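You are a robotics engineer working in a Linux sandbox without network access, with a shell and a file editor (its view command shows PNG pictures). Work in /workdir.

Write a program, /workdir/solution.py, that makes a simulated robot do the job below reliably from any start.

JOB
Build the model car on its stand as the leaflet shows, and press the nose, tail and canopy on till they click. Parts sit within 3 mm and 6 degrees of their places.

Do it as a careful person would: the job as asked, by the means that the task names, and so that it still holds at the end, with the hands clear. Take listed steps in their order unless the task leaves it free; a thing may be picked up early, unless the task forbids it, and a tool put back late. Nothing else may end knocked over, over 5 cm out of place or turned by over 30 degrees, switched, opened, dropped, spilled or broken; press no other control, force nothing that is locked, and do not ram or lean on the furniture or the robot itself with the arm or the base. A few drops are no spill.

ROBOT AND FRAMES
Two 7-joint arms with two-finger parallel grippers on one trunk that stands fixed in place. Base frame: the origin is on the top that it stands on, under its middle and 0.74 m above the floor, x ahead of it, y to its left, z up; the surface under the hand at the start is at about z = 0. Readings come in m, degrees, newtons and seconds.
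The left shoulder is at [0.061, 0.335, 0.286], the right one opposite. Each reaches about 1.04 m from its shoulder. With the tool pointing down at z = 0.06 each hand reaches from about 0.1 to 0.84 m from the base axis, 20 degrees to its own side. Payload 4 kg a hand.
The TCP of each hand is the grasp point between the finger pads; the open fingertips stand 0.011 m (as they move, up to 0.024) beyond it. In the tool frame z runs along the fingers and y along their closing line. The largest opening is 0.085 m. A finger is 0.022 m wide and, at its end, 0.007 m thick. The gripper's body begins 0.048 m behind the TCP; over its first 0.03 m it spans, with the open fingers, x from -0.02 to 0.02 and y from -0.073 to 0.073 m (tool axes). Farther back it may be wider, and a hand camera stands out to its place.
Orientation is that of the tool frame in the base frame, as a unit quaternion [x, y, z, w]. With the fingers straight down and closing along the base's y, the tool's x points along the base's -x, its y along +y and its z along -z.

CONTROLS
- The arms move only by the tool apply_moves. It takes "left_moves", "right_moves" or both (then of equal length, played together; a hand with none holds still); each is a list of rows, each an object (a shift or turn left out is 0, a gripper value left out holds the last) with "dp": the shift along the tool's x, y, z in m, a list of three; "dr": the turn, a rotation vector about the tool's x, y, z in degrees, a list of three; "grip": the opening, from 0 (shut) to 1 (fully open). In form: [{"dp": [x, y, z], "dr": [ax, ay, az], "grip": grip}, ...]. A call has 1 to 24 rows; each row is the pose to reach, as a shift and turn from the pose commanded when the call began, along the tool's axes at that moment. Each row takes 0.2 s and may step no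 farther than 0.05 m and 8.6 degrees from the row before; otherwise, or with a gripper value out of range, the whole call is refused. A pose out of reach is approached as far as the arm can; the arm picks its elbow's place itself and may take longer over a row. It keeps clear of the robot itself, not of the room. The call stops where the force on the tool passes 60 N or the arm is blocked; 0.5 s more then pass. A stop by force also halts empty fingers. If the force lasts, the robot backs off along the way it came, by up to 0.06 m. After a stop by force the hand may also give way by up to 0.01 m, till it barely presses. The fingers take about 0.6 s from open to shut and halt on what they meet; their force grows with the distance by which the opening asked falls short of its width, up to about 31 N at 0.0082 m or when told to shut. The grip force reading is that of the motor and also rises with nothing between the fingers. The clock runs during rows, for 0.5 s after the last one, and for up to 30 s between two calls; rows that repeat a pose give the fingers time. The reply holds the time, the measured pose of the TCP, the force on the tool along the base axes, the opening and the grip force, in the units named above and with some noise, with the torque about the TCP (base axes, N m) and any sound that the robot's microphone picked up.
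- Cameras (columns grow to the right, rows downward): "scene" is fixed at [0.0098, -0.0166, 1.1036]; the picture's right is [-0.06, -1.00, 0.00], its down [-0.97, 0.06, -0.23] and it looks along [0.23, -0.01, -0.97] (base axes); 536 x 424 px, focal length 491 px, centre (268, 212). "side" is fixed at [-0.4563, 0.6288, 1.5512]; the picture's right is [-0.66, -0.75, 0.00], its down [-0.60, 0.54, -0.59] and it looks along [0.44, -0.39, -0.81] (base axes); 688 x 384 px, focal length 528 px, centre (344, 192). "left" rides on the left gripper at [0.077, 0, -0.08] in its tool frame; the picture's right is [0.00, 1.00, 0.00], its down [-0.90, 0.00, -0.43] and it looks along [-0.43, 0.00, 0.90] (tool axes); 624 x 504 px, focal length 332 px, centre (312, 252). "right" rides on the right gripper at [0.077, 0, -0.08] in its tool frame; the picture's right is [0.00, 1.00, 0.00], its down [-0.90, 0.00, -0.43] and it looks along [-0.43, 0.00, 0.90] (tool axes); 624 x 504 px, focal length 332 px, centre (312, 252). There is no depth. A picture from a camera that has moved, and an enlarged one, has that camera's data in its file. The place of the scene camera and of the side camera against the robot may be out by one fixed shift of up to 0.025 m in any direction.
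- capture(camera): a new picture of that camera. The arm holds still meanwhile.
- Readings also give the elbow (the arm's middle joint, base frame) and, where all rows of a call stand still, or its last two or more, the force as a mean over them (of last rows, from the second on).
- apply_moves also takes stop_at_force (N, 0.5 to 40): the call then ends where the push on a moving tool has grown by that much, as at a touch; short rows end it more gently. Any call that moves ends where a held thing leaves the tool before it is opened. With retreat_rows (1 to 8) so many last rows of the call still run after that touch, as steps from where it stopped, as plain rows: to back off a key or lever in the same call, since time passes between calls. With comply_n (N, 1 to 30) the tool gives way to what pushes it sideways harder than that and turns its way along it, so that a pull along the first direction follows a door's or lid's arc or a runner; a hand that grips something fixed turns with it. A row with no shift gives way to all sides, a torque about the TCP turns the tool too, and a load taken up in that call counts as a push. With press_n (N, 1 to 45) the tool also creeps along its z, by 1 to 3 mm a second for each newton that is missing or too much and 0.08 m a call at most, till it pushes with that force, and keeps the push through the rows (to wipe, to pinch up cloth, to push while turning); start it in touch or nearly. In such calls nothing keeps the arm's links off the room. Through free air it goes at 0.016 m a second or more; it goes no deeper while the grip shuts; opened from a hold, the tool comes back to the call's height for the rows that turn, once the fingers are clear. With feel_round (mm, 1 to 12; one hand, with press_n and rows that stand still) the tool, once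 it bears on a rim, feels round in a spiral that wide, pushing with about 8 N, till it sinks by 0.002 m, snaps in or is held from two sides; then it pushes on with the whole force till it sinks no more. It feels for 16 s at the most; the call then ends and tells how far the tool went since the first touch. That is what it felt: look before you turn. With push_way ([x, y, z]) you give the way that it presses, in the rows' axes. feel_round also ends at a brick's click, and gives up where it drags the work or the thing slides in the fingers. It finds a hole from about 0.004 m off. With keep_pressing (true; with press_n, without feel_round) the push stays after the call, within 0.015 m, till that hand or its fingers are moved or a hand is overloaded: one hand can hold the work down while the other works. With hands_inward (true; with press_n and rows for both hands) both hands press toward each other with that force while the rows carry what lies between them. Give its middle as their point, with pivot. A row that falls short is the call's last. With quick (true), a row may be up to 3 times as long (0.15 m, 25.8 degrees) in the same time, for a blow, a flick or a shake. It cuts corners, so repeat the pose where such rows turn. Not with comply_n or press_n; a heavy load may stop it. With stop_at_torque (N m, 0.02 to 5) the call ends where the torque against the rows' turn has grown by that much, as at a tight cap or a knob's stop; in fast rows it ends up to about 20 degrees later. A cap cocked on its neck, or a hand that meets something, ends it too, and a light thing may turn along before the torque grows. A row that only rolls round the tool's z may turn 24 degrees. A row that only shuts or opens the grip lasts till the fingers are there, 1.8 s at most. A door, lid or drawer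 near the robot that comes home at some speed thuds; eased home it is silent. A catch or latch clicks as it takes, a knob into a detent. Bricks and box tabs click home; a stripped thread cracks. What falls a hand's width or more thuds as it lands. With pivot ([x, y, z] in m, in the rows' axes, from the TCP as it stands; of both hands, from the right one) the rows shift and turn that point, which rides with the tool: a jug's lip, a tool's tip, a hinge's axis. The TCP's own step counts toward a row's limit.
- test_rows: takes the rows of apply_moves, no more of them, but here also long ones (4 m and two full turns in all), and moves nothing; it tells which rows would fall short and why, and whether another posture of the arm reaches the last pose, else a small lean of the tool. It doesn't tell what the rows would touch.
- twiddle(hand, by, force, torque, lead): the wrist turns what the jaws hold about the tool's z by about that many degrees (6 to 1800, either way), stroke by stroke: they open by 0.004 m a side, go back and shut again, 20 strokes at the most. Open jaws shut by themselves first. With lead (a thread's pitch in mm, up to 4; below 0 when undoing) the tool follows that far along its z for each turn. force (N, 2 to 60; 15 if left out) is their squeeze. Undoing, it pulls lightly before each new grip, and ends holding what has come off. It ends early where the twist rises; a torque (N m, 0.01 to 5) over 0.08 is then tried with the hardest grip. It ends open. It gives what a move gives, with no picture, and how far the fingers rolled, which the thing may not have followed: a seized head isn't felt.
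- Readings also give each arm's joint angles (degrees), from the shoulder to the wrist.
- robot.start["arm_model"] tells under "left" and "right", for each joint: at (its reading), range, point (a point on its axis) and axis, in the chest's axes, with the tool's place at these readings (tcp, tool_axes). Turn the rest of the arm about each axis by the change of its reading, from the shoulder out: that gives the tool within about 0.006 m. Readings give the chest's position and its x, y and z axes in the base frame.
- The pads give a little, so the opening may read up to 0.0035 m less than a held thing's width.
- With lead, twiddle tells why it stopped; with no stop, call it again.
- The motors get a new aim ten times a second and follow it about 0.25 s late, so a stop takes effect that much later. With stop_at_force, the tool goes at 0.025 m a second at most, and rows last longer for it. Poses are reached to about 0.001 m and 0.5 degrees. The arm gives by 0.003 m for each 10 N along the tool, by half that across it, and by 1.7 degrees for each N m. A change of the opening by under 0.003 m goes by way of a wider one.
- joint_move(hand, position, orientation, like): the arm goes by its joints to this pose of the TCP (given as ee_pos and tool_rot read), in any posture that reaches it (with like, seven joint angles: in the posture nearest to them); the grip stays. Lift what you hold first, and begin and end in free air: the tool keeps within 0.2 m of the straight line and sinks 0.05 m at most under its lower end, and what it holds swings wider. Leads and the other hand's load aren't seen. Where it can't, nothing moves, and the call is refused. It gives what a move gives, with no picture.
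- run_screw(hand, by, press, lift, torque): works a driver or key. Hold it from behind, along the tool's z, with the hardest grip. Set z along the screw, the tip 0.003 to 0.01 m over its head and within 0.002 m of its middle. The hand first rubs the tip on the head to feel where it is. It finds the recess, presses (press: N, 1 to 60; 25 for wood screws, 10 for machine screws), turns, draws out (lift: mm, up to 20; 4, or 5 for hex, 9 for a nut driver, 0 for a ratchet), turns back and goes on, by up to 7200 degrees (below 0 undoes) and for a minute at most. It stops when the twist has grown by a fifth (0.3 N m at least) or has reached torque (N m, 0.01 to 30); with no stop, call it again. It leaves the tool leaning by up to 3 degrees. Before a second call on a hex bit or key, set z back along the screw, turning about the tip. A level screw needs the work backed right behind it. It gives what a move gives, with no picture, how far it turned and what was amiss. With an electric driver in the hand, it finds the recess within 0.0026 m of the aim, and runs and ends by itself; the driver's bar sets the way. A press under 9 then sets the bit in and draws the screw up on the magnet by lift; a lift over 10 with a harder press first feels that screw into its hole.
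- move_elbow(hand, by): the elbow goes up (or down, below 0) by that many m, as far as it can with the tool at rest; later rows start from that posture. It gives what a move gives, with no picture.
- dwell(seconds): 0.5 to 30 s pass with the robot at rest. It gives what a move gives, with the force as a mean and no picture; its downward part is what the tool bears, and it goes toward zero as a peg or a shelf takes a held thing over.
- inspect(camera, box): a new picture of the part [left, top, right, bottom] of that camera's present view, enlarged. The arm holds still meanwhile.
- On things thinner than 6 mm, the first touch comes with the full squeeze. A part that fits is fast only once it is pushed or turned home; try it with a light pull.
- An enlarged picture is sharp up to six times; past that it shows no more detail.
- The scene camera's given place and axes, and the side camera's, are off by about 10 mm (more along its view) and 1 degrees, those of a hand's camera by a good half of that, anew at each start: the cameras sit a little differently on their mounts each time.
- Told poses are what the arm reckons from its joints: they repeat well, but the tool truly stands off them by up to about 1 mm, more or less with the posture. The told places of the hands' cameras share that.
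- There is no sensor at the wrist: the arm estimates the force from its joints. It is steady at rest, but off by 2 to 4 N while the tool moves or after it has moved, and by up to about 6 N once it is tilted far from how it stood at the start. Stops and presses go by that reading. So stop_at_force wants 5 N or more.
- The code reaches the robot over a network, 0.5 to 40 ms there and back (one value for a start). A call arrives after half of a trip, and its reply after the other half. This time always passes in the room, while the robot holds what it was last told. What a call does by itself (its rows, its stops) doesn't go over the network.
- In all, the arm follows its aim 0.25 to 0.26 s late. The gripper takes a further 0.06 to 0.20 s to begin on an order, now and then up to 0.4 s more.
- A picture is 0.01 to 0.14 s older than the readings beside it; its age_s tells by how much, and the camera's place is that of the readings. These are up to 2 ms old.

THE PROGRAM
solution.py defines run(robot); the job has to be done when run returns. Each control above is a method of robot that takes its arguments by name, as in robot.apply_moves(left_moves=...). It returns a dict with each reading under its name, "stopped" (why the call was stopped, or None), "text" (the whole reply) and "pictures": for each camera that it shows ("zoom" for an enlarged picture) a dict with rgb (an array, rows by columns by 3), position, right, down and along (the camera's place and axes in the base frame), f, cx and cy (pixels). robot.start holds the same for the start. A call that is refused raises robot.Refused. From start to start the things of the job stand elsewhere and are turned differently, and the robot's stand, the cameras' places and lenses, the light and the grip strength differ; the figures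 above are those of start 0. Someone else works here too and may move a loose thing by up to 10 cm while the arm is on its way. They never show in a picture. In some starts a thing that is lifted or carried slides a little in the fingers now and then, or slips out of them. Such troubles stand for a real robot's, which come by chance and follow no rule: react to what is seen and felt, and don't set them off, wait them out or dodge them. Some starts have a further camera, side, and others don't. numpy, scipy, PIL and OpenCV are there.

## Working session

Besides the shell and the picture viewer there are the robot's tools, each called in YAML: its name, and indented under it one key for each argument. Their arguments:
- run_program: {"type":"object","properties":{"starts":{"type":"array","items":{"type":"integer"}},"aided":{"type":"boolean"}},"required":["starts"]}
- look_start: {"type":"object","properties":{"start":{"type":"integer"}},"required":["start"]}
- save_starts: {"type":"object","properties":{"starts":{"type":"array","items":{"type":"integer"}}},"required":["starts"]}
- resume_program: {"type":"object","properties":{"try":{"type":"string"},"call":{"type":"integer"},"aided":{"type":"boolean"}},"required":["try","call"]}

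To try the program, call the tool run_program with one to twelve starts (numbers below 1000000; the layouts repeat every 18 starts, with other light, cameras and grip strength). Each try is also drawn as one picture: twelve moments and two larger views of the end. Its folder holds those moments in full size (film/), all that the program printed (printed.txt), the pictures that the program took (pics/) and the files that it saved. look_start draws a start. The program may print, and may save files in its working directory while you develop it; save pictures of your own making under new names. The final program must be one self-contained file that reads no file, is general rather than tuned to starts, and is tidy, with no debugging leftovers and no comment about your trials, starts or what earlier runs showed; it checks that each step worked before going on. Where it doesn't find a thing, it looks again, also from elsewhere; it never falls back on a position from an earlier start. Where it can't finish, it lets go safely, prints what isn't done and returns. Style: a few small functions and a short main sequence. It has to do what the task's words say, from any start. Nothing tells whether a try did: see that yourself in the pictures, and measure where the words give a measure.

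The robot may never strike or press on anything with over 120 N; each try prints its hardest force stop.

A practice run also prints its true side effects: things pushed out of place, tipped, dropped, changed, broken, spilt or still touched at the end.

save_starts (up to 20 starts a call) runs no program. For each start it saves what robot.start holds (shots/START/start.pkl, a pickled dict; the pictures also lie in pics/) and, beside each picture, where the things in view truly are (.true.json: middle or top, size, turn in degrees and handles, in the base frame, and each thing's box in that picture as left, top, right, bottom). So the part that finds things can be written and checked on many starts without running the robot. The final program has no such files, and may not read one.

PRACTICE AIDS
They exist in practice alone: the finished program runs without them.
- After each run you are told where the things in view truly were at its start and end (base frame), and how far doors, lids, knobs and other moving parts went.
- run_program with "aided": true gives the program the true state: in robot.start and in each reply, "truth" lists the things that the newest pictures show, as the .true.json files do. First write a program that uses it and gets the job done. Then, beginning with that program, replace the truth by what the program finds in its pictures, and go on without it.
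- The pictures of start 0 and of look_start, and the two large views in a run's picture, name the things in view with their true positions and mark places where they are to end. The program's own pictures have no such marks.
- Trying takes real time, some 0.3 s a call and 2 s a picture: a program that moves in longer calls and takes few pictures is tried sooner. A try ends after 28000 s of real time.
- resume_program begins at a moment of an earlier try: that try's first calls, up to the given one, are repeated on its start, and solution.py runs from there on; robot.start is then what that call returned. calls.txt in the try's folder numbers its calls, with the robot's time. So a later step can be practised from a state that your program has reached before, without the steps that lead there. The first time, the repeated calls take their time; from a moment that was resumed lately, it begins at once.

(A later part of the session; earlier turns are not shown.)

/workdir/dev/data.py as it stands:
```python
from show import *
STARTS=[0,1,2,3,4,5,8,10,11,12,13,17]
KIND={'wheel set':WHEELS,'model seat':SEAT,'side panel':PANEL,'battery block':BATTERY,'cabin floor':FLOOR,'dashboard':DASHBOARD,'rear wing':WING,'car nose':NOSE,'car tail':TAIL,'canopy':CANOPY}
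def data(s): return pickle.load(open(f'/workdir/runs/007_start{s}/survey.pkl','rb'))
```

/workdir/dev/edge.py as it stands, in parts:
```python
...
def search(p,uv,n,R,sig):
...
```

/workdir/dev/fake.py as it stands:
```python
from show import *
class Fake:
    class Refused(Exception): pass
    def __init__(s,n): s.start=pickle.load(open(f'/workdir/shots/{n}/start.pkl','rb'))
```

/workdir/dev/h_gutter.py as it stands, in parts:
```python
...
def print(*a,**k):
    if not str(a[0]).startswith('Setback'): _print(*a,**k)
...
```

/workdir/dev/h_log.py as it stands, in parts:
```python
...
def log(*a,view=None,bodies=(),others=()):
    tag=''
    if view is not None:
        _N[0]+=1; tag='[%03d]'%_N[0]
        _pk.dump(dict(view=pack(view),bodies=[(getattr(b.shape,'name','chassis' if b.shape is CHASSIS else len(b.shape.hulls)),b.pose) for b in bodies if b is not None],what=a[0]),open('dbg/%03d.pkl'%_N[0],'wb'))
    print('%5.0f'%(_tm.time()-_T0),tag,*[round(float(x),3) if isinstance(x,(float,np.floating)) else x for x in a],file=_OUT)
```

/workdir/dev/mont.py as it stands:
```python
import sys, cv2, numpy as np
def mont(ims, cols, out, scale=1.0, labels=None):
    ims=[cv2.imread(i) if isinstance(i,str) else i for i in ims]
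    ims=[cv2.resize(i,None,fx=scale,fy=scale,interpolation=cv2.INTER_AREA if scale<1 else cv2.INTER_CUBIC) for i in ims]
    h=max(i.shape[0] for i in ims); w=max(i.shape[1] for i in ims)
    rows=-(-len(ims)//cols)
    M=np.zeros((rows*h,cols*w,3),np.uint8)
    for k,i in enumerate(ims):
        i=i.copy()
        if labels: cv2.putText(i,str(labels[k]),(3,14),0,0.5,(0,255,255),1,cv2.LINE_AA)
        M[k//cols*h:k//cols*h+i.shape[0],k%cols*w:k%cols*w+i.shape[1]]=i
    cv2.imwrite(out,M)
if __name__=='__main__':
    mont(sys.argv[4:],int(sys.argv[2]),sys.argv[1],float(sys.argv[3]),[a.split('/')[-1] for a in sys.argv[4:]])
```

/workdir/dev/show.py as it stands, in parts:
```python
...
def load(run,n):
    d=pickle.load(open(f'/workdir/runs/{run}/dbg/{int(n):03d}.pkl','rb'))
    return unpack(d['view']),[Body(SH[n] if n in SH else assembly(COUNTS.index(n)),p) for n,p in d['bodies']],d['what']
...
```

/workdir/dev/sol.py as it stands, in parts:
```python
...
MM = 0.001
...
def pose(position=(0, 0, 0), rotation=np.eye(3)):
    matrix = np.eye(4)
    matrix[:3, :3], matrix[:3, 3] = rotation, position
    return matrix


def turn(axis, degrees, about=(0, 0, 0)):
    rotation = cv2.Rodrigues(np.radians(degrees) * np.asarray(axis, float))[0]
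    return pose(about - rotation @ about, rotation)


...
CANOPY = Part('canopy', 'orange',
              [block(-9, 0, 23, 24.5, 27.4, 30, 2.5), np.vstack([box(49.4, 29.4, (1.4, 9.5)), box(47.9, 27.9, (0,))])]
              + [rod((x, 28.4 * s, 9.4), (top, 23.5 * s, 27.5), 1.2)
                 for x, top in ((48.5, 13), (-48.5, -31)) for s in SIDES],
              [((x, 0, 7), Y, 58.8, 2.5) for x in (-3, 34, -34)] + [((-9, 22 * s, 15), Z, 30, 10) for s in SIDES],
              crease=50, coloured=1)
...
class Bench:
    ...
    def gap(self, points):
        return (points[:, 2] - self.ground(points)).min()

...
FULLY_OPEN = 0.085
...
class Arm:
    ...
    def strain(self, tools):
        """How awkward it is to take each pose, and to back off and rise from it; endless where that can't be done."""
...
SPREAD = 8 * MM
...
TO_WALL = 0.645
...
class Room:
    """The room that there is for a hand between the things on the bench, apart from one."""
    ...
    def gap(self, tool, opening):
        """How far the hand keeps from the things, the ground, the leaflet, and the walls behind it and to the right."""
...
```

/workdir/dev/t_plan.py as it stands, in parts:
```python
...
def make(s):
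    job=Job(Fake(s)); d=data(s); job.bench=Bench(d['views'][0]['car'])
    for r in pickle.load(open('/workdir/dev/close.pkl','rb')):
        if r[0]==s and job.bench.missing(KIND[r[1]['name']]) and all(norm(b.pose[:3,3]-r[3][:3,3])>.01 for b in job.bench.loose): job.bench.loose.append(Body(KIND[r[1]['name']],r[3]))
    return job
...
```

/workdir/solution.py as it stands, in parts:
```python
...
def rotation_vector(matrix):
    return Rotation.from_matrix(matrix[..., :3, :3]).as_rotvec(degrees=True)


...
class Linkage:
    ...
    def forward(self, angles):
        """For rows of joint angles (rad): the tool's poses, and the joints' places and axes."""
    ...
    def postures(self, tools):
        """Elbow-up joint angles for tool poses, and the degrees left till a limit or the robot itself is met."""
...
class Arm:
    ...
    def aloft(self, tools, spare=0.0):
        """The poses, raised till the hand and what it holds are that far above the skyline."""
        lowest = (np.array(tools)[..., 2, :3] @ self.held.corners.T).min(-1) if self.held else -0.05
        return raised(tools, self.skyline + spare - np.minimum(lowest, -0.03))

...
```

```bash
cd /workdir/dev && cat show.py | head -30; cat > t_can.py <<'EOF'
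from t_plan import *
job=make(11); B=job.bench; B.done=11; B.car=B.board=pose((0.305,0.005,0))@turn(Z,-90)
job.arms[1].wall=0.005-TO_WALL
for n in (13,131,133,135):
    v,(b,),_=load('042_start137',n); B.loose=[b]
    print(n,b.centre,b.pose[:3,2])
    room=Room(B,b)
    for askew in (0,1):
      G=CANOPY.skewed_grasps if askew else CANOPY.grasps
      T=b.pose@[g.tool for g in G]
      for arm in job.arms:
        S=arm.strain(T); rows=[]
        for g,t,s in zip(G,T,S):
            if s<np.inf:
                gaps=[room.gap(t@pose(-back*Z),o)/MM for back,o in ((0,g.width),(0,g.width+SPREAD),(0.025,g.width+SPREAD),(0.06,FULLY_OPEN))]
                rows.append((min(gaps),s,g.cost,t[:3,2],t[:3,0],np.array(gaps)))
        rows.sort(key=lambda r:-r[0])
        print(' ',askew,arm.name,len(rows))
        for r in rows[:4]: print('     %.1f s%.1f c%.1f'%r[:3],*r[3:])
EOF
OMP_NUM_THREADS=1 python3 t_can.py
```

```text
import sys,pickle,glob,os
sys.path.insert(0,'/workdir/dev')
from sol import *
import sol
from mont import mont
np.set_printoptions(precision=3, suppress=True, linewidth=170)
THICK=int(os.environ.get("TH",1))
SH={p.name:p for p in (WHEELS,BATTERY,FLOOR,SEAT,DASHBOARD,PANEL,NOSE,TAIL,CANOPY,WING)}; SH['chassis']=CHASSIS; SH['stand']=STAND
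COUNTS=list(np.cumsum([1+len(CHASSIS.hulls)]+[len(s.part.hulls) for s in LEAFLET]))
sol.log=lambda *a,**k:None
def unpack(d):
    T=d['told']
    pic=dict(right=T[:3,0],down=T[:3,1],along=T[:3,2],position=T[:3,3],rgb=cv2.imdecode(d['png'],1),f=d['f'],cx=d['middle'][0]+.5,cy=d['middle'][1]+.5)
    return View(pic,(0,0,0),inv(T)@d['pose'],[hand_at(p,o*MM) for p,o in d['hands']],d.get('board'))
def draw(view,bodies,gamma=0.7,count=8000):
    im=np.uint8(255*(view.rgb[...,::-1]/255.)**gamma).copy()
    for k,b in enumerate(bodies):
        _,px,_=view.edges(b,[o for o in bodies if o is not b],count)
        for p in np.rint(px).astype(int): im[p[1]:p[1]+THICK,p[0]:p[0]+THICK]=[(0,255,0),(255,255,0),(255,0,255)][min(k,1)]
    return im
def load(run,n):
    d=pickle.load(open(f'/workdir/runs/{run}/dbg/{int(n):03d}.pkl','rb'))
    return unpack(d['view']),[Body(SH[n] if n in SH else assembly(COUNTS.index(n)),p) for n,p in d['bodies']],d['what']
if __name__=='__main__':
    run,cols,scale=sys.argv[1],int(sys.argv[2]),float(sys.argv[3])
    ims,labels=[],[]
    for n in sys.argv[4:]:
        r=run
        if ':' in n: r,n=n.split(':')
        raw=n.endswith('r'); n=n.rstrip('r')
13 [ 0.187 -0.345  0.024] [-0.295 -0.     0.956]
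  0 left 34
     -3.3 s19.3 c10.9 [ 0.342 -0.492 -0.801] [-0.002  0.852 -0.524] [-1.405 -0.907 -3.346 -0.691]
     -3.5 s19.3 c7.7 [ 0.342 -0.492 -0.801] [-0.002  0.852 -0.524] [-2.606 -2.108 -3.493 -1.362]
     -3.8 s19.3 c5.8 [ 0.342 -0.492 -0.801] [-0.002  0.852 -0.524] [-3.807 -3.309 -3.719 -2.033]
     -6.4 s19.2 c26.4 [ 0.342 -0.492 -0.801] [-0.002  0.852 -0.524] [-5.634 -6.43  -2.958 -0.768]
  0 right 30
     -45.8 s10.5 c1.5 [ 0.087  0.695 -0.714] [ 0.33  -0.696 -0.638] [ -4.072  -4.072 -21.45  -45.778]
     -46.8 s10.1 c2.6 [ 0.087  0.695 -0.714] [ 0.33  -0.696 -0.638] [ -5.115  -5.115 -22.492 -46.821]
     -47.9 s9.8 c3.8 [ 0.087  0.695 -0.714] [ 0.33  -0.696 -0.638] [ -6.158  -6.158 -23.535 -47.863]
     -49.3 s9.4 c5.7 [ 0.087  0.695 -0.714] [ 0.33  -0.696 -0.638] [ -7.548  -7.548 -24.925 -49.254]
  1 left 137
     0.9 s12.6 c8.6 [ 0.059 -0.719 -0.693] [-0.087 -0.695  0.714] [ 0.946  2.793  9.335 10.   ]
     0.3 s14.5 c6.7 [ 0.163 -0.869 -0.467] [-0.169 -0.491  0.854] [ 0.342  0.402 10.    10.   ]
     -0.4 s18.2 c6.8 [ 0.208 -0.513 -0.833] [-0.002  0.852 -0.524] [ 0.016 -0.356  1.898  6.132]
     -0.4 s18.2 c6.8 [ 0.208 -0.513 -0.833] [ 0.002 -0.852  0.524] [ 0.016 -0.356  1.898  6.132]
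  1 right 184
     -1.2 s9.7 c7.1 [ 0.196 -0.714 -0.672] [ 0.087  0.695 -0.714] [-1.247 -0.649 10.     3.427]
     -2.2 s10.0 c5.9 [ 0.196 -0.714 -0.672] [ 0.087  0.695 -0.714] [-2.203 -1.605 10.     3.636]
     -2.9 s6.6 c8.1 [ 0.059 -0.719 -0.693] [ 0.087  0.695 -0.714] [-2.923 -1.076 10.    10.   ]
     -3.8 s6.3 c9.2 [-0.228  0.375 -0.898] [ 0.297 -0.852 -0.431] [-3.773 -2.242 10.    10.   ]
131 [ 0.177 -0.357  0.02 ] [-0.215 -0.048  0.975]
  0 left 38
     -14.7 s27.3 c9.4 [ 0.294 -0.822 -0.488] [-0.079 -0.529  0.845] [ -1.859  -1.73  -14.478 -14.713]
     -14.8 s23.9 c6.1 [ 0.294 -0.822 -0.488] [-0.079 -0.529  0.845] [ -3.809  -3.68  -14.814 -14.579]
     -14.8 s25.1 c7.4 [ 0.294 -0.822 -0.488] [-0.079 -0.529  0.845] [ -2.834  -2.705 -14.814 -14.646]
     -15.3 s22.9 c7.3 [ 0.304 -0.657 -0.69 ] [-0.    -0.724  0.69 ] [ -2.969  -2.422 -15.269 -13.573]
  0 right 38
     -37.5 s11.8 c4.4 [ 0.     0.724 -0.69 ] [ 0.304 -0.657 -0.69 ] [ -4.984  -4.435 -12.185 -37.522]
     -37.6 s15.3 c12.0 [ 0.079  0.529 -0.845] [ 0.294 -0.822 -0.488] [ -5.815  -5.815 -19.043 -37.562]
     -38.6 s11.4 c5.5 [ 0.     0.724 -0.69 ] [ 0.304 -0.657 -0.69 ] [ -3.949  -3.401 -13.271 -38.608]
     -38.6 s14.2 c18.7 [ 0.079  0.529 -0.845] [ 0.294 -0.822 -0.488] [ -6.874  -6.874 -20.101 -38.62 ]
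  1 left 127
     -3.0 s23.2 c6.4 [-0.056 -0.012 -0.998] [ 0.215 -0.977  0.   ] [-2.696 -0.857 -2.157 -2.958]
     -3.0 s23.7 c7.0 [-0.056 -0.012 -0.998] [ 0.215 -0.977  0.   ] [-1.233 -2.947 -2.358 -2.958]
     -3.4 s15.6 c6.7 [ 0.158 -0.843 -0.513] [-0.079 -0.529  0.845] [-2.303 -0.638 -3.417  6.796]
     -3.4 s15.6 c5.1 [ 0.158 -0.843 -0.513] [-0.079 -0.529  0.845] [-3.278 -1.613 -3.432  4.815]
  1 right 179
     -7.3 s13.8 c8.1 [ 0.03  -0.69  -0.724] [ 0.     0.724 -0.69 ] [-7.266 -5.681  7.068 10.   ]
     -8.3 s14.3 c6.9 [ 0.03  -0.69  -0.724] [ 0.     0.724 -0.69 ] [-8.301 -6.715  6.917 10.   ]
     -10.9 s3.7 c7.4 [-0.783 -0.172 -0.598] [ 0.215 -0.977 -0.001] [ -8.165 -10.872   4.076  10.   ]
     -10.9 s3.7 c7.4 [-0.783 -0.172 -0.598] [-0.215  0.977  0.001] [ -8.165 -10.872   4.076  10.   ]
133 [ 0.165 -0.343  0.021] [-0.189 -0.     0.982]
  0 left 43
     -8.4 s19.0 c7.7 [ 0.232 -0.496 -0.837] [-0.023  0.857 -0.514] [-1.521 -0.535 -8.379  0.929]
     -8.4 s19.0 c7.7 [ 0.232 -0.496 -0.837] [ 0.023 -0.857  0.514] [-1.521 -0.535 -8.379 -1.125]
     -8.6 s19.0 c5.8 [ 0.232 -0.496 -0.837] [-0.023  0.857 -0.514] [-2.777 -1.79  -8.605  0.372]
     -8.6 s19.0 c5.8 [ 0.232 -0.496 -0.837] [ 0.023 -0.857  0.514] [-2.777 -1.79  -8.605 -1.125]
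  0 right 30
     -44.0 s11.7 c1.5 [ 0.037  0.7   -0.713] [ 0.23  -0.701 -0.675] [ -3.443  -2.713 -19.487 -43.979]
     -45.0 s11.3 c2.6 [ 0.037  0.7   -0.713] [ 0.23  -0.701 -0.675] [ -3.042  -3.042 -20.537 -45.029]
     -46.1 s10.9 c3.8 [ 0.037  0.7   -0.713] [ 0.23  -0.701 -0.675] [ -4.092  -4.092 -21.586 -46.078]
     -47.5 s10.3 c5.7 [ 0.037  0.7   -0.713] [ 0.23  -0.701 -0.675] [ -5.491  -5.491 -22.986 -47.478]
  1 left 124
     -2.3 s14.0 c6.7 [ 0.075 -0.869 -0.489] [-0.096 -0.495  0.864] [-2.345 -1.752  3.845 10.   ]
     -4.2 s14.1 c5.1 [ 0.075 -0.869 -0.489] [-0.096 -0.495  0.864] [-4.181 -2.688  3.186 10.   ]
     -5.0 s13.5 c7.7 [ 0.075 -0.869 -0.489] [-0.096 -0.495  0.864] [-5.019 -4.426  5.925 10.   ]
     -5.1 s14.1 c4.0 [ 0.075 -0.869 -0.489] [-0.096 -0.495  0.864] [-5.117 -3.623  2.709  8.554]
  1 right 143
     -5.3 s8.4 c7.1 [ 0.092 -0.713 -0.695] [ 0.037  0.7   -0.713] [-5.326 -4.206  9.264 10.   ]
     -5.8 s12.1 c8.6 [-0.047 -0.712 -0.701] [ 0.037  0.7   -0.713] [-5.788 -4.362  1.626 10.   ]
     -6.3 s8.6 c5.9 [ 0.092 -0.713 -0.695] [ 0.037  0.7   -0.713] [-6.339 -5.219  8.342 10.   ]
     -7.9 s15.6 c8.2 [-0.176  0.437 -0.882] [ 0.212 -0.858 -0.468] [-7.868 -6.275 10.     7.993]
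135 [ 0.157 -0.348  0.015] [-0. -0.  1.]
  0 left 53
     -6.5 s17.2 c15.8 [ 0.017 -0.501 -0.866] [-0.029  0.865 -0.501] [-1.177 -6.512 -2.427  7.454]
     -6.5 s11.4 c15.8 [ 0.017 -0.501 -0.866] [ 0.029 -0.865  0.501] [-1.177 -6.512 -2.427  7.454]
     -6.7 s11.6 c21.5 [ 0.024 -0.707 -0.706] [ 0.024 -0.706  0.708] [-1.446 -6.698  7.908 10.   ]
     -7.4 s16.9 c26.4 [ 0.017 -0.501 -0.866] [-0.029  0.865 -0.501] [-7.44  -4.781 -1.533  8.014]
  0 right 51
     -6.7 s7.5 c21.5 [ 0.024 -0.707 -0.706] [-0.024  0.706 -0.708] [-1.446 -6.698  7.908 10.   ]
     -8.1 s7.7 c14.5 [ 0.024 -0.707 -0.706] [-0.024  0.706 -0.708] [-2.859 -8.111  7.093 10.   ]
     -9.5 s7.9 c10.8 [ 0.024 -0.707 -0.706] [-0.024  0.706 -0.708] [-4.272 -9.524  6.53  10.   ]
     -10.9 s8.2 c8.1 [ 0.024 -0.707 -0.706] [-0.024  0.706 -0.708] [ -5.685 -10.936   4.978  10.   ]
  1 left 168
     -6.3 s15.5 c7.8 [ 0.024 -0.707 -0.706] [-0.15  -0.701  0.697] [-6.321 -4.366 -4.989  3.071]
     -6.6 s13.9 c6.9 [ 0.029 -0.866 -0.499] [-0.157 -0.497  0.853] [-6.55  -5.253  1.239  9.132]
     -6.8 s12.1 c7.4 [ 0.024 -0.707 -0.706] [-0.15  -0.701  0.697] [-5.889 -6.838  6.291 10.   ]
     -7.2 s11.5 c7.1 [ 0.017 -0.501 -0.866] [ 0.145  0.858 -0.493] [-3.767 -7.19   0.686  8.312]
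  1 right 129
     -6.8 s8.4 c7.4 [ 0.024 -0.707 -0.706] [ 0.15   0.701 -0.697] [-5.889 -6.838  6.291 10.   ]
     -7.9 s8.6 c6.1 [ 0.024 -0.707 -0.706] [ 0.15   0.701 -0.697] [-6.948 -7.898  6.291 10.   ]
     -11.9 s8.4 c7.4 [ 0.024 -0.707 -0.706] [-0.197  0.689 -0.697] [-11.882 -10.91    1.37   10.   ]
     -12.9 s8.6 c6.1 [ 0.024 -0.707 -0.706] [-0.197  0.689 -0.697] [-12.942 -11.97    1.37   10.   ]
```

```bash
cd /workdir && for s in 6 7 14 15; do echo "== $s"; grep -E "DRAG|dragged|DROP|SETBACK|PLAN|found" runs/040_start$s/log.txt | awk '/DROP/{f=1} f' | sed -E 's/ +/ /g; s/\[ /[/g; s/ \]/]/g' | grep -v "cannot be gripped" | cut -c1-110 | awk '{k=$3 $4 $5; if(k!=p || $3!="found") print; p=k}' | tail -32; done; cat dev/h_gutter.py
```

```text
== 6
 311 [064] found battery block 0.685 [0.435 0.344 0.017] [-0. -0. 1.]
 312 PLAN battery block left 5.733 0.036 [0.001 0. -1.] 0 326.1
 320 SETBACK the battery block was not caught
 324 [067] found battery block 0.687 [0.436 0.344 0.017] [0. 0. 1.]
 324 PLAN battery block left 5.733 0.036 [0.001 0. -1.] 0 347.7
 333 SETBACK the battery block was not caught
 338 [070] found battery block 0.687 [0.427 0.34 0.017] [0. -0. 1.]
 346 [071] found canopy 0.143 [0.311 0.431 0.02] [0.007 0.135 -0.991]
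 356 [072] found nose 0.035 [0.246 0.436 0.018] [0. 0. 1.]
 364 [073] found side panel 0.008 [0.192 0.451 0.029] [0. -0. 1.]
 364 PLAN battery block left 9.936 0.036 [-0.499 0. -0.867] 0 372.0
 389 PLAN cabin floor right 1.163 0.054 [0.26 0. -0.966] 0 248.4
 415 PLAN seat right 0.84 0.007 [0.301 0. -0.954] 0 457.4
 426 DROP seat [0.495 0.049 0.041]
 426 SETBACK the seat slipped out of the fingers
 442 [093] found side panel 0.974 [0.438 0.139 0.03] [0. 0. 1.]
 446 [094] found seat 0.877 [0.508 0.033 0.015] [0. -0. 1.]
 447 PLAN seat left 2.9 0.018 [0.001 0. -1.] 0 491.6
 471 PLAN seat left 2.366 0.007 [0.291 -0.259 -0.921] 0 532.3
 496 PLAN dashboard left 0.789 0.048 [0.001 0. -1.] 0 568.1
 510 DROP dashboard [0.499 -0.08 0.033]
 510 SETBACK the dashboard slipped out of the fingers
 526 [114] found side panel 0.698 [0.512 -0.051 0.012] [-0.001 0.986 0.168]
 532 [115] found dashboard 0.607 [0.482 -0.083 0.021] [-1. 0. 0.]
 532 PLAN dashboard left 6.612 0.048 [0.708 0. -0.706] 0 601.8
 551 PLAN dashboard right 0.789 0.048 [0.001 0. -1.] 0 621.9
 586 PLAN side panel left 1.41 0.016 [0.001 0. -1.] 0 656.1
 605 DROP side panel [0.494 -0.039 0.043]
 605 SETBACK the side panel slipped out of the fingers
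 622 [131] found side panel 0.473 [0.513 -0.051 0.016] [0.115 0.991 0.062]
 635 PLAN side panel right 1.41 0.016 [0.001 0. -1.] 0 729.2
 702 [142] found side panel 0.717 [0.512 -0.051 0.01] [-0.03 0.98 0.195]
== 7
 234 DROP wheel set [0.506 0.158 0.057]
 234 SETBACK the wheel set slipped out of the fingers
 245 [047] found side panel 0.746 [0.434 0.249 0.03] [0.004 0.034 0.999]
 268 [049] found seat 0.639 [0.359 0.219 0.027] [-0. -0. 1.]
 272 [050] found wheel set 0.771 [0.518 0.147 0.017] [-0. -0. 1.]
 273 PLAN wheel set right 14.097 0.011 [0.001 0. -1.] 0 77.8
 299 PLAN battery block right 4.129 0.036 [-0.258 0. -0.966] 0 254.4
 328 [068] found cabin floor 0.664 [0.294 0.438 0.015] [-0.105 0.114 0.988]
 329 PLAN cabin floor left 1.191 0.054 [0.001 0. -1.] 0 297.4
 345 DROP cabin floor [0.497 0.203 0.051]
 345 SETBACK the cabin floor slipped out of the fingers
 355 [072] found side panel 0.942 [0.434 0.249 0.03] [0. 0. 1.]
 357 [073] found seat 0.662 [0.359 0.219 0.027] [0. 0. 1.]
 361 [076] found cabin floor 0.059 [0.296 0.432 0.019] [0. 0. 1.]
 382 PLAN cabin floor left 2.02 0.054 [0.001 0. -1.] 0 381.9
 405 PLAN seat left 0.84 0.007 [0.301 0. -0.954] 0 413.6
 428 PLAN seat left 0.84 0.007 [0.301 0. -0.954] 0 445.7
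 443 DROP seat [0.509 -0.073 0.046]
 443 SETBACK the seat slipped out of the fingers
 449 [105] found seat 0.731 [0.516 -0.079 0.009] [-0. 1. -0.]
 457 [107] found seat 0.75 [0.516 -0.079 0.009] [-0. 1. -0.]
 462 [109] found seat 0.747 [0.516 -0.079 0.009] [-0. 1. -0.]
 467 [111] found seat 0.739 [0.516 -0.079 0.009] [-0. 1. -0.]
 471 [113] found seat 0.748 [0.516 -0.079 0.009] [-0. 1. -0.]
 476 [115] found seat 0.755 [0.516 -0.079 0.009] [0. 1. -0.]
 480 [117] found seat 0.747 [0.516 -0.079 0.009] [0. 1. -0.]
 484 [119] found seat 0.748 [0.516 -0.079 0.009] [0. 1. -0.]
== 14
 700 [143] found seat 0.282 [0.542 0.15 0.022] [-0.939 -0.236 0.249]
 710 [145] found seat 0.21 [0.534 -0.319 0.015] [0. -0. 1.]
 718 [146] found seat 0.2 [0.546 -0.366 0.009] [0. -1. -0.]
 729 [147] found seat 0.19 [0.573 -0.349 0.021] [-0.529 -0.081 0.844]
 741 [149] found seat 0.644 [0.514 0.001 0.023] [0.528 0.694 0.489]
 742 PLAN seat right 3.291 0.007 [0.078 0.966 -0.247] 0 785.3
 761 PLAN seat left 3.359 0.007 [0.151 0.866 -0.477] 0 799.6
 780 PLAN seat left 0.84 0.007 [0.301 0. -0.954] 0 857.1
 823 [167] found side panel 0.868 [0.459 0.05 0.029] [0. 0.011 1.]
 844 [169] found seat 0.204 [0.522 -0.005 0.015] [0.968 0.09 0.232]
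 853 [171] found seat 0.644 [0.514 0.001 0.023] [0.528 0.693 0.491]
 880 [173] found side panel 0.856 [0.459 0.05 0.029] [-0. 0.011 1.]
 901 [175] found seat 0.189 [0.519 -0.007 0.015] [0. -0. 1.]
 912 [177] found seat 0.657 [0.513 0.002 0.024] [0.525 0.695 0.492]
 933 [179] found side panel 0.853 [0.459 0.05 0.029] [-0. 0.011 1.]
 945 [181] found seat 0.188 [0.515 -0.005 0.027] [0. 0. 1.]
 952 [183] found seat 0.671 [0.513 0.001 0.023] [0.529 0.694 0.489]
 968 [185] found side panel 0.874 [0.459 0.05 0.029] [-0. 0.014 1.]
 981 [187] found seat 0.225 [0.521 -0.005 0.018] [0.968 0.077 0.237]
 989 [189] found seat 0.646 [0.514 0.001 0.023] [0.528 0.694 0.49]
 1008 [191] found side panel 0.868 [0.459 0.05 0.029] [-0. 0.012 1.]
 1023 [193] found seat 0.189 [0.515 -0.005 0.027] [0. -0. 1.]
 1030 [195] found seat 0.661 [0.514 0.001 0.023] [0.528 0.694 0.49]
 1048 [197] found side panel 0.794 [0.459 0.05 0.03] [0. 0. 1.]
 1063 [199] found seat 0.193 [0.513 0. 0.017] [-0.612 0. -0.791]
 1071 [201] found seat 0.666 [0.514 0.001 0.023] [0.527 0.694 0.491]
 1089 [203] found side panel 0.823 [0.459 0.05 0.029] [-0. 0.012 1.]
 1103 [205] found seat 0.266 [0.52 -0.003 0.02] [-0.941 -0.198 0.275]
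 1111 [207] found seat 0.665 [0.514 0.001 0.023] [0.528 0.693 0.49]
 1130 [209] found side panel 0.806 [0.459 0.05 0.03] [0. 0. 1.]
 1146 [211] found seat 0.297 [0.527 -0.003 0.015] [0. 0. 1.]
 1154 [213] found seat 0.667 [0.514 0.001 0.023] [0.528 0.694 0.489]
== 15
 565 [125] found side panel 0.899 [0.475 -0.029 0.03] [-0. 0. 1.]
 579 [126] found nose 0.741 [0.162 -0.034 0.023] [-0.236 -0.001 0.972]
 593 [127] found side panel 1.004 [0.449 0.191 0.03] [0. -0. 1.]
 597 [128] found seat 0.822 [0.388 0.166 0.027] [0. -0. 1.]
 599 [129] found seat 0.756 [0.208 -0.144 0.027] [0. -0. 1.]
 600 [130] found cabin floor 0.058 [0.391 0.047 0.036] [0. -0. 1.]
 602 [131] found dashboard 0.231 [0.291 -0.243 0.036] [-0. -1. -0.]
 604 [132] found dashboard 0.239 [0.242 -0.228 0.019] [-0.302 -0. -0.953]
 615 [134] found cabin floor 0.231 [0.344 0.041 0.107] [0.981 -0.188 -0.049]
 635 [137] found dashboard 0.721 [0.251 0.374 0.022] [-0. 0. 1.]
 647 [139] found tail 0.893 [0.457 -0.263 0.033] [-0. 0. 1.]
 653 [140] found canopy 0.896 [0.263 -0.253 0.027] [0. 0. 1.]
 656 [141] found rear wing 0.688 [0.491 -0.388 0.018] [0.038 0.277 0.96]
 660 [143] found cabin floor 0.054 [0.397 0.048 0.036] [-0. 0. 1.]
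 789 SETBACK no cabin floor is to be seen
 793 SETBACK the cabin floor does not sit in its place
 809 [170] found side panel 0.952 [0.476 -0.029 0.03] [0. 0. 1.]
 824 [171] found nose 0.729 [0.162 -0.034 0.023] [-0.237 -0.001 0.972]
 840 [172] found side panel 1.001 [0.449 0.191 0.03] [0. 0. 1.]
 844 [173] found seat 0.793 [0.388 0.166 0.027] [0. 0. 1.]
 846 [174] found seat 0.773 [0.208 -0.143 0.027] [0. -0. 1.]
 847 [175] found cabin floor 0.053 [0.398 0.05 0.036] [0. -0. 1.]
 849 [176] found dashboard 0.247 [0.288 -0.251 0.02] [0.99 0.137 0.037]
 851 [177] found dashboard 0.211 [0.242 -0.224 0.022] [0. -0. 1.]
 871 [179] found cabin floor 0.161 [0.337 0.033 0.095] [-0.977 -0.207 0.051]
 901 [184] found dashboard 0.718 [0.252 0.374 0.022] [-0. 0. 1.]
 916 [186] found tail 0.898 [0.457 -0.263 0.033] [-0. 0. 1.]
 922 [187] found canopy 0.899 [0.263 -0.253 0.027] [0. 0. 1.]
 928 [188] found rear wing 0.739 [0.491 -0.388 0.018] [-0.053 -0.277 0.959]
 935 [190] found cabin floor 0.052 [0.397 0.048 0.036] [-0. 0. 1.]
 1024 SETBACK no cabin floor is to be seen
 1027 SETBACK the cabin floor does not sit in its place
_START = int(_os.getcwd().rsplit('start', 1)[1]); _RNG = np.random.default_rng(_START + 1000 * int(_os.getcwd().rsplit('/', 1)[1][:3])); _LEFT = [0]
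_carry = Job.carry_out
def carry(self, step):
    _LEFT[0] = int(step.part is PANEL or (self.bench.done+_START)%2==0)
    _carry(self, step)
Job.carry_out = carry
_mount = Job.mount
def mount(self, arm, step):
    if _LEFT[0]:
        _LEFT[0]=0; room=Room(self.bench); B=self.bench
        for _ in range(3000):
            tool=turn(Y,-_RNG.uniform(10,35))@downward((0,0,0),_RNG.uniform(0,360))
            b=arm.held.moved(tool); tool=pose(B.board[:3,3]+(_RNG.uniform(0.188,0.205),_RNG.uniform(-0.2,0.2),0.02)-(*b.centre[:2],b.corners[:,2].min()))@tool
            b=arm.held.moved(tool)
            over=((b.corners-B.board[:3,3])@(1,0,-.5)).max()-0.208
            if over>0.012: continue
            tool=pose(2*max(over,0)*Z)@tool; b=arm.held.moved(tool)
            if b.clearance(room.points)>0.003 and arm.strain(tool)[0]<15 and room.holding_cost(tool,arm.held_width)<2:
                arm.travel(pose((-0.03,0,0.04))@tool); arm.glide([tool],pace=0.4); arm.let_go(arm.held_width+SPREAD)
                log('DROP', step.part.name, b.centre)
                raise Slip(f'the {step.part.name} slipped out of the fingers')
    return _mount(self, arm, step)
Job.mount = mount
_print=print
def print(*a,**k):
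    if not str(a[0]).startswith('Setback'): _print(*a,**k)
ATTEMPTS=9
```

```bash
cd /workdir/dev && python3 show.py 042_start137 2 0.8 13r 135r
```

```text
(no output)
```

View /workdir/v/a.png

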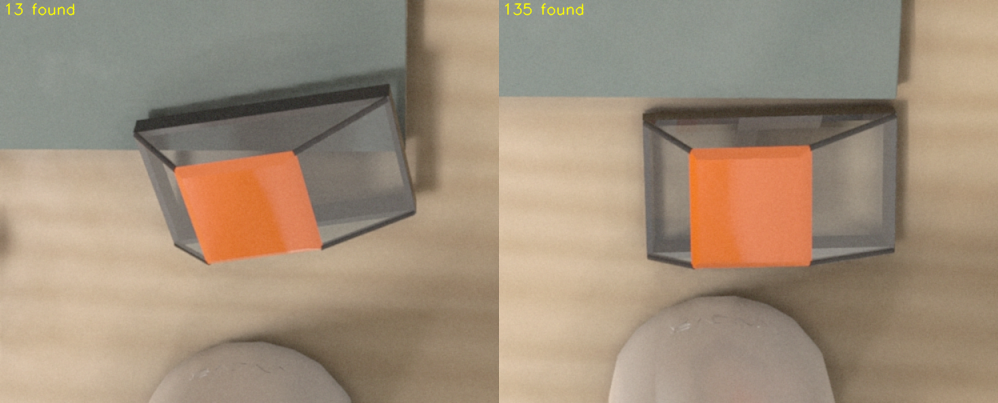

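```bash
cd /workdir && cp src_036/7_plan.py src/7_plan.py && ./build.sh dev/h_log.py && cp dev/final_041.py solution.py && cd dev && cat > t_elb.py <<'EOF'
from t_plan import *
job=make(10); arm=job.arms[1]; L=arm.linkage
print(L.limits)
def track(q,path,W=np.ones(7),k=0):
    q=np.radians(q)[None].copy()
    for T in path:
        for _ in range(4):
            r,p,a=L.forward(q)
            e=np.hstack([T[:3,3]-r[0,:3,3],np.radians(rotation_vector(T@inv(r[0])))])
            J=np.concatenate([np.cross(a[0],r[0,:3,3]-p[0]),a[0]],1).T*W
            q[0]+=W*(np.linalg.pinv(J)@e)
    r,p,a=L.forward(q)
    return np.degrees(q[0]),p[0,3]
q0=np.array([49.6,21.9,-6,102,2.8,56,-56.5]); T0=L.forward(np.radians(q0)[None])[0][0]
T1=pose([0.3854,-0.3981,0.1111],Rotation.from_quat([0.667,0.742,0.038,-0.054]).as_matrix())
s,e=arm.aloft([T0,T1]); f,l=L.postures([s,e])[0]; print(f,l)
ac,j,_=L.forward(np.radians(np.linspace(f,l,40))); print(j[[0,-1],3])
print(track(q0,[*ac,T1]))
EOF
OMP_NUM_THREADS=1 python3 t_elb.py
cd ..; python3 - <<'EOF'
import glob,re,numpy as np
rows=[]
for f in glob.glob('runs/0[34]*/log.txt'):
    prev=None
    for l in open(f):
        if ' elbow right' in l:
            v=np.array(re.findall(r'-?\d+\.\d*(?:e-?\d+)?',l.split('right')[1]),float)
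            if len(v)==6:
                rows.append((v[1]-v[4], v[1], (v[1]-v[4])-prev if prev is not None else 0, f)); prev=v[1]-v[4]
a=np.array([r[:3] for r in rows]); print(len(a), np.percentile(a[:,0],[0,1,5,25,50,75,95,100]).round(3), np.percentile(a[:,2],[0,0.3,1,5,25,50,75,95,100]).round(3))
for r in sorted(rows,key=lambda r:r[2])[:14]: print(np.round(r[:3],3),r[3])
EOF
```

```text
[[-175.  175.]
 [-126.  126.]
 [-175.  175.]
 [   2.  145.]
 [-170.  170.]
 [-112.  112.]
 [-165.  165.]]
[ 54.018  21.64    0.    102.17    0.098  55.949 -53.846] [-18.064  18.669   0.    117.742  -8.765  47.849 120.296]
[[ 0.155 -0.208  0.677]
 [ 0.186 -0.377  0.684]]
(array([-34.347,  25.251, -21.428, 120.072,   3.518,  39.801, 107.857]), array([ 0.203, -0.435,  0.667]))
2188 [-0.274 -0.1   -0.059 -0.014  0.004  0.028  0.059  0.331] [-0.285 -0.217 -0.141 -0.089 -0.031  0.     0.032  0.086  0.308]
[ 0.046 -0.169 -0.285] runs/039_start3/log.txt
[-0.257 -0.504 -0.272] runs/038_start7/log.txt
[-0.268 -0.516 -0.264] runs/039_start3/log.txt
[-0.269 -0.517 -0.264] runs/033_start3/log.txt
[-0.274 -0.522 -0.252] runs/039_start3/log.txt
[-0.215 -0.467 -0.232] runs/039_start14/log.txt
[-0.214 -0.466 -0.224] runs/039_start14/log.txt
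[-0.201 -0.597 -0.212] runs/039_start9/log.txt
[-0.199 -0.596 -0.211] runs/033_start9/log.txt
[-0.18  -0.553 -0.209] runs/039_start14/log.txt
[ 0.002 -0.372 -0.205] runs/033_start12/log.txt
[-0.177 -0.55  -0.187] runs/034_start6/log.txt
[-0.126 -0.391 -0.183] runs/038_start27/log.txt
[-0.153 -0.571 -0.177] runs/034_start1/log.txt
```

```bash
cd /workdir; python3 - <<'EOF'
import glob,re,numpy as np
rows=[]
for f in glob.glob('runs/0[234]*/log.txt'):
    prev=None; L=open(f).read().splitlines(); last=0
    for i,l in enumerate(L):
        if ' elbow right' in l:
            v=np.array(re.findall(r'-?\d+\.\d*(?:e-?\d+)?',l.split('right')[1]),float)
            if len(v)==6:
                if prev is not None and v[1]-v[4]<-0.1 and v[1]-v[4]-prev<-0.05:
                    ctx=[re.sub(r' +',' ',x)[:175] for x in L[max(last-1,0):i] if re.search('PLAN|wide|swing|SET DOWN',x)]
                    w=[c for c in ctx if 'wide' in c]
                    rows.append((v[1]-v[4],v[1],prev,f,[c for c in ctx if 'wide' not in c][:2]+w[:1]))
                prev=v[1]-v[4]; last=i
for r in sorted(rows,key=lambda r:r[0]):
    print(np.round(r[:3],3),r[3][5:-8]); [print('      ',c) for c in r[4]]
EOF
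```

```text
[-0.287 -0.622 -0.159] 029_start9
        1645 wide [ 0.264 -0.622 0.511] [ 0.381 -0.147 0.237] [ 0.331 0.523 -0.785] [ -52.7 58.5 -114.8 134.8 -105.9 -51.1 82.4]
[-0.274 -0.522 -0.022] 039_start3
        1221 wide [ 0.424 -0.522 0.373] [0.393 0.07 0.185] [ 0. 0.936 -0.353] [-26.4 78.9 -78.5 124. -45. -7.7 80.8]
[-0.271 -0.519  0.043] 021_start70
        1135 wide [ 0.424 -0.519 0.379] [0.395 0.071 0.19 ] [ 0.002 0.923 -0.386] [-25.9 78.1 -81. 123. -65. -10.2 57.7]
[-0.269 -0.517 -0.005] 033_start3
        1026 wide [ 0.422 -0.517 0.392] [0.396 0.068 0.178] [-0.004 0.924 -0.382] [-25.9 76.3 -76.3 123.1 -45.9 -5.7 -50.4]
[-0.268 -0.516 -0.004] 039_start3
        1264 wide [ 0.422 -0.516 0.395] [0.393 0.07 0.184] [ 0.001 0.936 -0.351] [-25.8 75.8 -75. 123.8 -8.1 -5.1 42.6]
[-0.259 -0.569 -0.035] 028_start75
        1147 PLAN nose right 3.759 0.061 [-0.293 0. -0.956] 0 646.7
        1117 wide [ 0.014 -0.569 0.629] [ 0.352 -0.418 0.36 ] [ 0.207 0. -0.978] [ 77.2 -36. 52.4 107.6 33.5 85. -27.7]
[-0.257 -0.504  0.015] 038_start7
        559 wide [ 0.416 -0.504 0.427] [0.389 0.072 0.189] [ 0.002 0.916 -0.402] [-24.6 71.3 -75.2 123.7 -25.5 -5. 30.3]
[-0.247 -0.41  -0.03 ] 029_start9
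        1372 SET DOWN [0.425 0.105 0.022] [0. 0. 1.]
        1352 wide [ 0.433 -0.506 0.369] [0.39 0.084 0.189] [ 0.004 0.922 -0.388] [-23.7 79.5 -82.3 123.2 -59. -13.4 53.4]
[-0.245 -0.519 -0.127] 023_start5
        1162 wide [ 0.378 -0.519 0.488] [0.395 0.044 0.222] [ 0.005 0.866 -0.5 ] [-29.1 62.2 -80.5 121.7 50.3 8.9 21.5]
[-0.23  -0.626 -0.126] 029_start9
        922 PLAN seat left 2.9 0.018 [ 0.001 0. -1. ] 0 500.1
        965 PLAN seat right 0.813 0.007 [ 0.291 0.259 -0.921] 0 589.8
        924 wide [ 0.037 -0.626 0.585] [ 0.347 -0.578 0.252] [-0. -0.008 -1. ] [-92.1 45.6 -93.7 101. 46.1 85. -9.1]
[-0.226 -0.48  -0.037] 027_start82
[-0.226 -0.413  0.031] 023_start2
[-0.226 -0.481 -0.072] 028_start90
        912 wide [ 0.325 -0.548 0.529] [ 0.394 -0.038 0.202] [ 0.004 0.924 -0.382] [-38. 55.4 -58.8 127. -66.3 24.9 -29.8]
[-0.215 -0.467  0.017] 039_start14
[-0.214 -0.466  0.01 ] 039_start14
[-0.212 -0.48  -0.153] 028_start84
[-0.206 -0.506 -0.042] 028_start81
        1001 PLAN nose right 3.759 0.061 [-0.293 0. -0.956] 0 537.5
        1018 wide [ 0.366 -0.504 0.517] [ 0.423 -0.338 0.052] [-0.081 -0.28 -0.957] [-28.2 57.5 -64.5 114.2 66.7 73.4 91.9]
[-0.201 -0.597  0.011] 039_start9
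        927 PLAN tail left 0.893 0.058 [ 0. 0. -1.] 0 889.0
        996 PLAN canopy right 1.637 0.059 [ 0.001 0. -1. ] 0 938.0
        933 wide [ 0.038 -0.597 0.611] [ 0.349 -0.575 0.251] [ 0.002 -0.004 -1. ] [ 82.9 -40.3 88.7 104.4 41.3 79.8 -3.2]
[-0.199 -0.596  0.012] 033_start9
        1326 PLAN side panel left 2.811 0.035 [0. 1. 0.] 1 1287.5
        1329 wide [ 0.039 -0.596 0.612] [ 0.349 -0.576 0.249] [ 0. 0.002 -1. ] [ 83. -40.1 89.3 104.2 40.9 79.6 -3. ]
[-0.191 -0.587 -0.021] 029_start9
        1013 PLAN dashboard left 2.262 0.048 [ 0.501 0. -0.866] 0 627.3
        1048 PLAN dashboard right 4.736 0.048 [-0.966 0. -0.26 ] 1 673.6
        1016 wide [ 0.045 -0.588 0.618] [ 0.349 -0.561 0.248] [-0.014 -0.009 -1. ] [-90.8 38.8 -86.9 102.6 40.2 79. -0.3]
[-0.19  -0.479 -0.026] 023_start5
[-0.19  -0.587  0.037] 029_start9
        1060 PLAN dashboard left 3.709 0.048 [0.866 0. 0.501] 1 704.5
        1071 PLAN dashboard right 6.147 0.048 [-0.966 0. -0.26 ] 1 720.7
        1063 wide [ 0.041 -0.587 0.619] [ 0.349 -0.576 0.25 ] [-0.004 0.002 -1. ] [-91.8 38.6 -85. 100.8 39.3 78.7 -1. ]
[-0.189 -0.585  0.037] 029_start9
        1087 PLAN dashboard left 3.709 0.048 [0.866 0. 0.501] 1 734.1
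        1099 PLAN dashboard right 6.147 0.048 [-0.966 0. -0.26 ] 1 751.2
        1090 wide [ 0.039 -0.585 0.62 ] [ 0.349 -0.576 0.25 ] [ 0.002 -0.002 -1. ] [-92.2 38.3 -85. 101.2 39.2 78.1 -1.2]
[-0.187 -0.583  0.038] 029_start9
        1116 PLAN dashboard left 2.435 0.048 [0.866 0. 0.501] 1 765.4
        1128 PLAN dashboard right 6.147 0.048 [-0.966 0. -0.26 ] 1 782.2
        1118 wide [ 0.042 -0.583 0.621] [ 0.351 -0.575 0.251] [ 0.002 -0.004 -1. ] [-91.6 38. -84.5 100.9 38.9 78. -0.9]
[-0.185 -0.582  0.037] 029_start9
        1144 PLAN dashboard left 3.709 0.048 [0.866 0. 0.501] 1 796.2
        1156 PLAN dashboard right 5.38 0.048 [-0.957 -0.139 0.255] 0 812.9
        1147 wide [ 0.045 -0.582 0.623] [ 0.352 -0.575 0.249] [-0.006 0.004 -1. ] [-90.9 37.6 -83. 100.4 38.1 77.8 0.2]
[-0.18  -0.553  0.029] 039_start14
        1633 PLAN rear wing left 1.298 0.024 [ 0. 0. -1.] 0 1406.1
        1702 PLAN rear wing right 2.571 0.054 [-0.001 0. 1. ] 1 1434.8
        1634 wide [ 0.049 -0.553 0.643] [ 0.35 -0.525 0.25 ] [-0.004 -0.004 -1. ] [ 84. -32.8 90.2 109.1 34.5 74.1 -4.4]
[-0.178 -0.502  0.011] 023_start5
        1353 wide [ 0.343 -0.502 0.545] [ 0.395 -0.029 0.178] [ 0. 0.922 -0.386] [-30. 52.5 -46.7 127.2 -77.7 32.8 -17.2]
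[-0.177 -0.55   0.01 ] 034_start6
        1042 wide [ 0.048 -0.55 0.644] [ 0.35 -0.525 0.25 ] [ 0.004 0. -1. ] [ 83.9 -32.4 90.9 108.9 33.9 73.5 -3.5]
[-0.168 -0.457 -0.076] 028_start75
        1173 swing [ 32.82 14.611 0. 128.684 -28.543 30.588 -8.223] [ 130.2 -21.7 146.4 137.4 46.3 15.3 -156.4]
[-0.168 -0.564  0.002] 029_start9
        1190 PLAN dashboard left 8.061 0.048 [-0.929 -0.276 0.248] 0 827.1
        1230 PLAN dashboard right 2.642 0.048 [0.956 0.139 0.257] 0 850.7
        1193 wide [ 0.044 -0.564 0.635] [ 0.35 -0.575 0.25 ] [-0. -0.004 -1. ] [-91.3 34.7 -80.2 101.1 35.6 75.3 2.8]
[-0.166 -0.591 -0.101] 027_start89
        1114 PLAN nose left 5.771 0.061 [-0.283 0.259 -0.923] 0 600.3
        1209 PLAN tail right 0.893 0.058 [ 0. 0. -1.] 0 643.9
        1116 wide [ 0.043 -0.591 0.616] [ 0.35 -0.626 0.249] [ 0.002 0.002 -1. ] [-91.4 39.2 -78.3 94.8 39. 78.8 7.6]
[-0.162 -0.418 -0.043] 029_start2
        1299 PLAN tail right 0.893 0.058 [ 0. 0. -1.] 0 886.1
[-0.159 -0.428 -0.009] 029_start9
[-0.155 -0.56   0.019] 023_start28
        1359 PLAN rear wing right 1.298 0.024 [ 0. 0. -1.] 0 1028.7
        1361 wide [ 0.17 -0.572 0.612] [ 0.385 -0.407 0.107] [-0.022 0.257 -0.966] [-63.7 39.8 -56.4 117.4 25.6 45.9 90. ]
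[-0.154 -0.452 -0.051] 028_start81
        1065 PLAN tail right 0.893 0.058 [ 0. 0. -1.] 0 595.3
[-0.153 -0.526 -0.063] 029_start12
        1874 SET DOWN [0.425 0.185 0.03 ] [0. 0. 1.]
        1930 PLAN side panel left 1.41 0.016 [ 0.001 0. -1. ] 0 1185.2
        1869 wide [ 0.052 -0.526 0.658] [ 0.352 -0.525 0.251] [-0. 0.002 -1. ] [-89.1 28.6 -79.3 105.4 29.7 71.4 1.1]
[-0.153 -0.526 -0.048] 028_start84
        1012 SET DOWN [0.426 0.185 0.03 ] [0. 0. 1.]
        1027 PLAN side panel left 1.41 0.016 [ 0.001 0. -1. ] 0 549.7
        1006 wide [ 0.05 -0.526 0.658] [ 0.35 -0.526 0.25 ] [ 0.004 -0.002 -1. ] [-89.8 28.6 -79.7 105.9 30. 71. 1. ]
[-0.153 -0.571  0.024] 034_start1
        521 SET DOWN [ 0.425 -0.106 0.027] [0. 0. 1.]
        533 PLAN seat right 0.84 0.007 [ 0.301 0. -0.954] 0 597.2
        525 wide [ 0.353 -0.546 0.497] [ 0.44 -0.126 0.114] [-0.164 0.869 -0.466] [-35.2 60.4 -41.2 107.8 -33.8 46.4 115.2]
[-0.149 -0.676  0.015] 029_start4
        1060 PLAN side panel right 2.918 0.016 [-0.706 0. -0.708] 0 720.7
        1085 SET DOWN [0.305 0.015 0.03 ] [0. 0. 1.]
        1063 wide [ 0.234 -0.518 0.62 ] [ 0.136 -0.461 0.155] [ 0.21 0.626 -0.751] [-45.3 36.7 61.2 128.7 -28.4 80.6 46.1]
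[-0.147 -0.403 -0.064] 027_start89
[-0.144 -0.537  0.074] 023_start28
        1374 PLAN rear wing right 1.298 0.024 [ 0. 0. -1.] 0 1045.4
        1380 wide [ 0.194 -0.541 0.624] [ 0.388 -0.405 0.093] [-0.035 0.261 -0.965] [-55.8 37. -44.3 117.3 16.6 42.2 -80.3]
[-0.143 -0.383 -0.012] 038_start7
[-0.143 -0.315  0.004] 021_start66
        805 SET DOWN [0.424 0.185 0.03 ] [0. 0. 1.]
[-0.138 -0.393 -0.032] 027_start74
        1310 PLAN tail right 0.893 0.058 [ 0. 0. -1.] 0 778.8
[-0.137 -0.546 -0.071] 023_start6
        1568 wide [ 0.17 -0.544 0.631] [ 0.39 -0.447 0.097] [ 0.035 0.211 -0.977] [-61.2 35.5 -44.3 117.7 18.7 39.7 -0.9]
[-0.137 -0.456 -0.057] 028_start84
        1223 PLAN rear wing right 1.298 0.024 [ 0. 0. -1.] 0 746.2
[-0.137 -0.366 -0.006] 038_start32
        847 PLAN dashboard right 7.222 0.014 [ 0. -0.707 0.707] 1 894.5
[-0.135 -0.449 -0.046] 027_start89
[-0.131 -0.416  0.025] 027_start89
[-0.131 -0.655  0.097] 027_start76
        749 PLAN side panel right 2.918 0.016 [-0.706 0. -0.708] 0 424.8
        794 SET DOWN [0.305 0.016 0.03 ] [0. 0. 1.]
        752 wide [ 0.076 -0.666 0.538] [ 0.097 -0.458 0.088] [ 0.611 0.499 -0.614] [-86. 52.5 46. 131.8 -38.2 75.3 39.2]
[-0.13  -0.416 -0.018] 023_start28
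        1427 PLAN rear wing right 1.298 0.024 [ 0. 0. -1.] 0 1100.8
[-0.127 -0.383  0.101] 023_start5
        1116 PLAN nose right 2.934 0.058 [ 0. -0.5 0.866] 1 815.2
[-0.126 -0.391  0.057] 038_start27
[-0.126 -0.419 -0.016] 029_start9
        922 PLAN seat left 2.9 0.018 [ 0.001 0. -1. ] 0 500.1
[-0.121 -0.388  0.052] 021_start64
[-0.116 -0.409 -0.012] 037_start9
        253 PLAN seat left 2.9 0.018 [ 0.001 0. -1. ] 0 258.1
[-0.115 -0.363  0.012] 039_start14
[-0.115 -0.416 -0.018] 021_start63
        908 PLAN nose right 3.759 0.061 [-0.293 0. -0.956] 0 543.2
[-0.113 -0.416  0.001] 038_start32
[-0.112 -0.276 -0.014] 028_start92
        1163 PLAN nose right 2.986 0.058 [ 0. -0.259 0.966] 1 655.2
[-0.112 -0.379  0.051] 021_start64
[-0.11  -0.413  0.   ] 039_start14
[-0.11  -0.351  0.036] 021_start61
[-0.108 -0.411  0.001] 029_start14
[-0.107 -0.362 -0.013] 020_start11
[-0.107 -0.41   0.001] 037_start14
[-0.107 -0.374  0.048] 021_start64
[-0.106 -0.373  0.047] 021_start64
[-0.105 -0.409  0.   ] 040_start14
[-0.105 -0.501 -0.027] 028_start81
        787 PLAN dashboard left 2.262 0.048 [ 0.501 0. -0.866] 0 347.6
        851 PLAN side panel left 1.41 0.016 [ 0.001 0. -1. ] 0 429.2
        789 wide [ 0.065 -0.501 0.671] [ 0.35 -0.561 0.248] [-0.006 -0.002 -1. ] [-85.4 24.7 -65.3 102.5 24.3 68.8 17.7]
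[-0.105 -0.448 -0.029] 028_start91
        1115 PLAN rear wing right 1.298 0.024 [ 0. 0. -1.] 0 643.7
[-0.104 -0.307  0.017] 028_start90
        569 PLAN battery block left 2.126 0.036 [ 0.001 0. -1. ] 0 191.3
[-0.101 -0.365 -0.026] 027_start89
        1114 PLAN nose left 5.771 0.061 [-0.283 0.259 -0.923] 0 600.3
[-0.101 -0.35  -0.032] 027_start77
[-0.1   -0.509 -0.029] 023_start5
        996 PLAN nose right 6.703 0.061 [-0.283 -0.259 -0.923] 0 754.5
        1000 wide [ 0.143 -0.502 0.661] [ 0.375 -0.424 0.119] [ 0.166 0.344 -0.924] [-62.3 27.5 -32.8 124.2 -13.5 35.5 -22.7]
```

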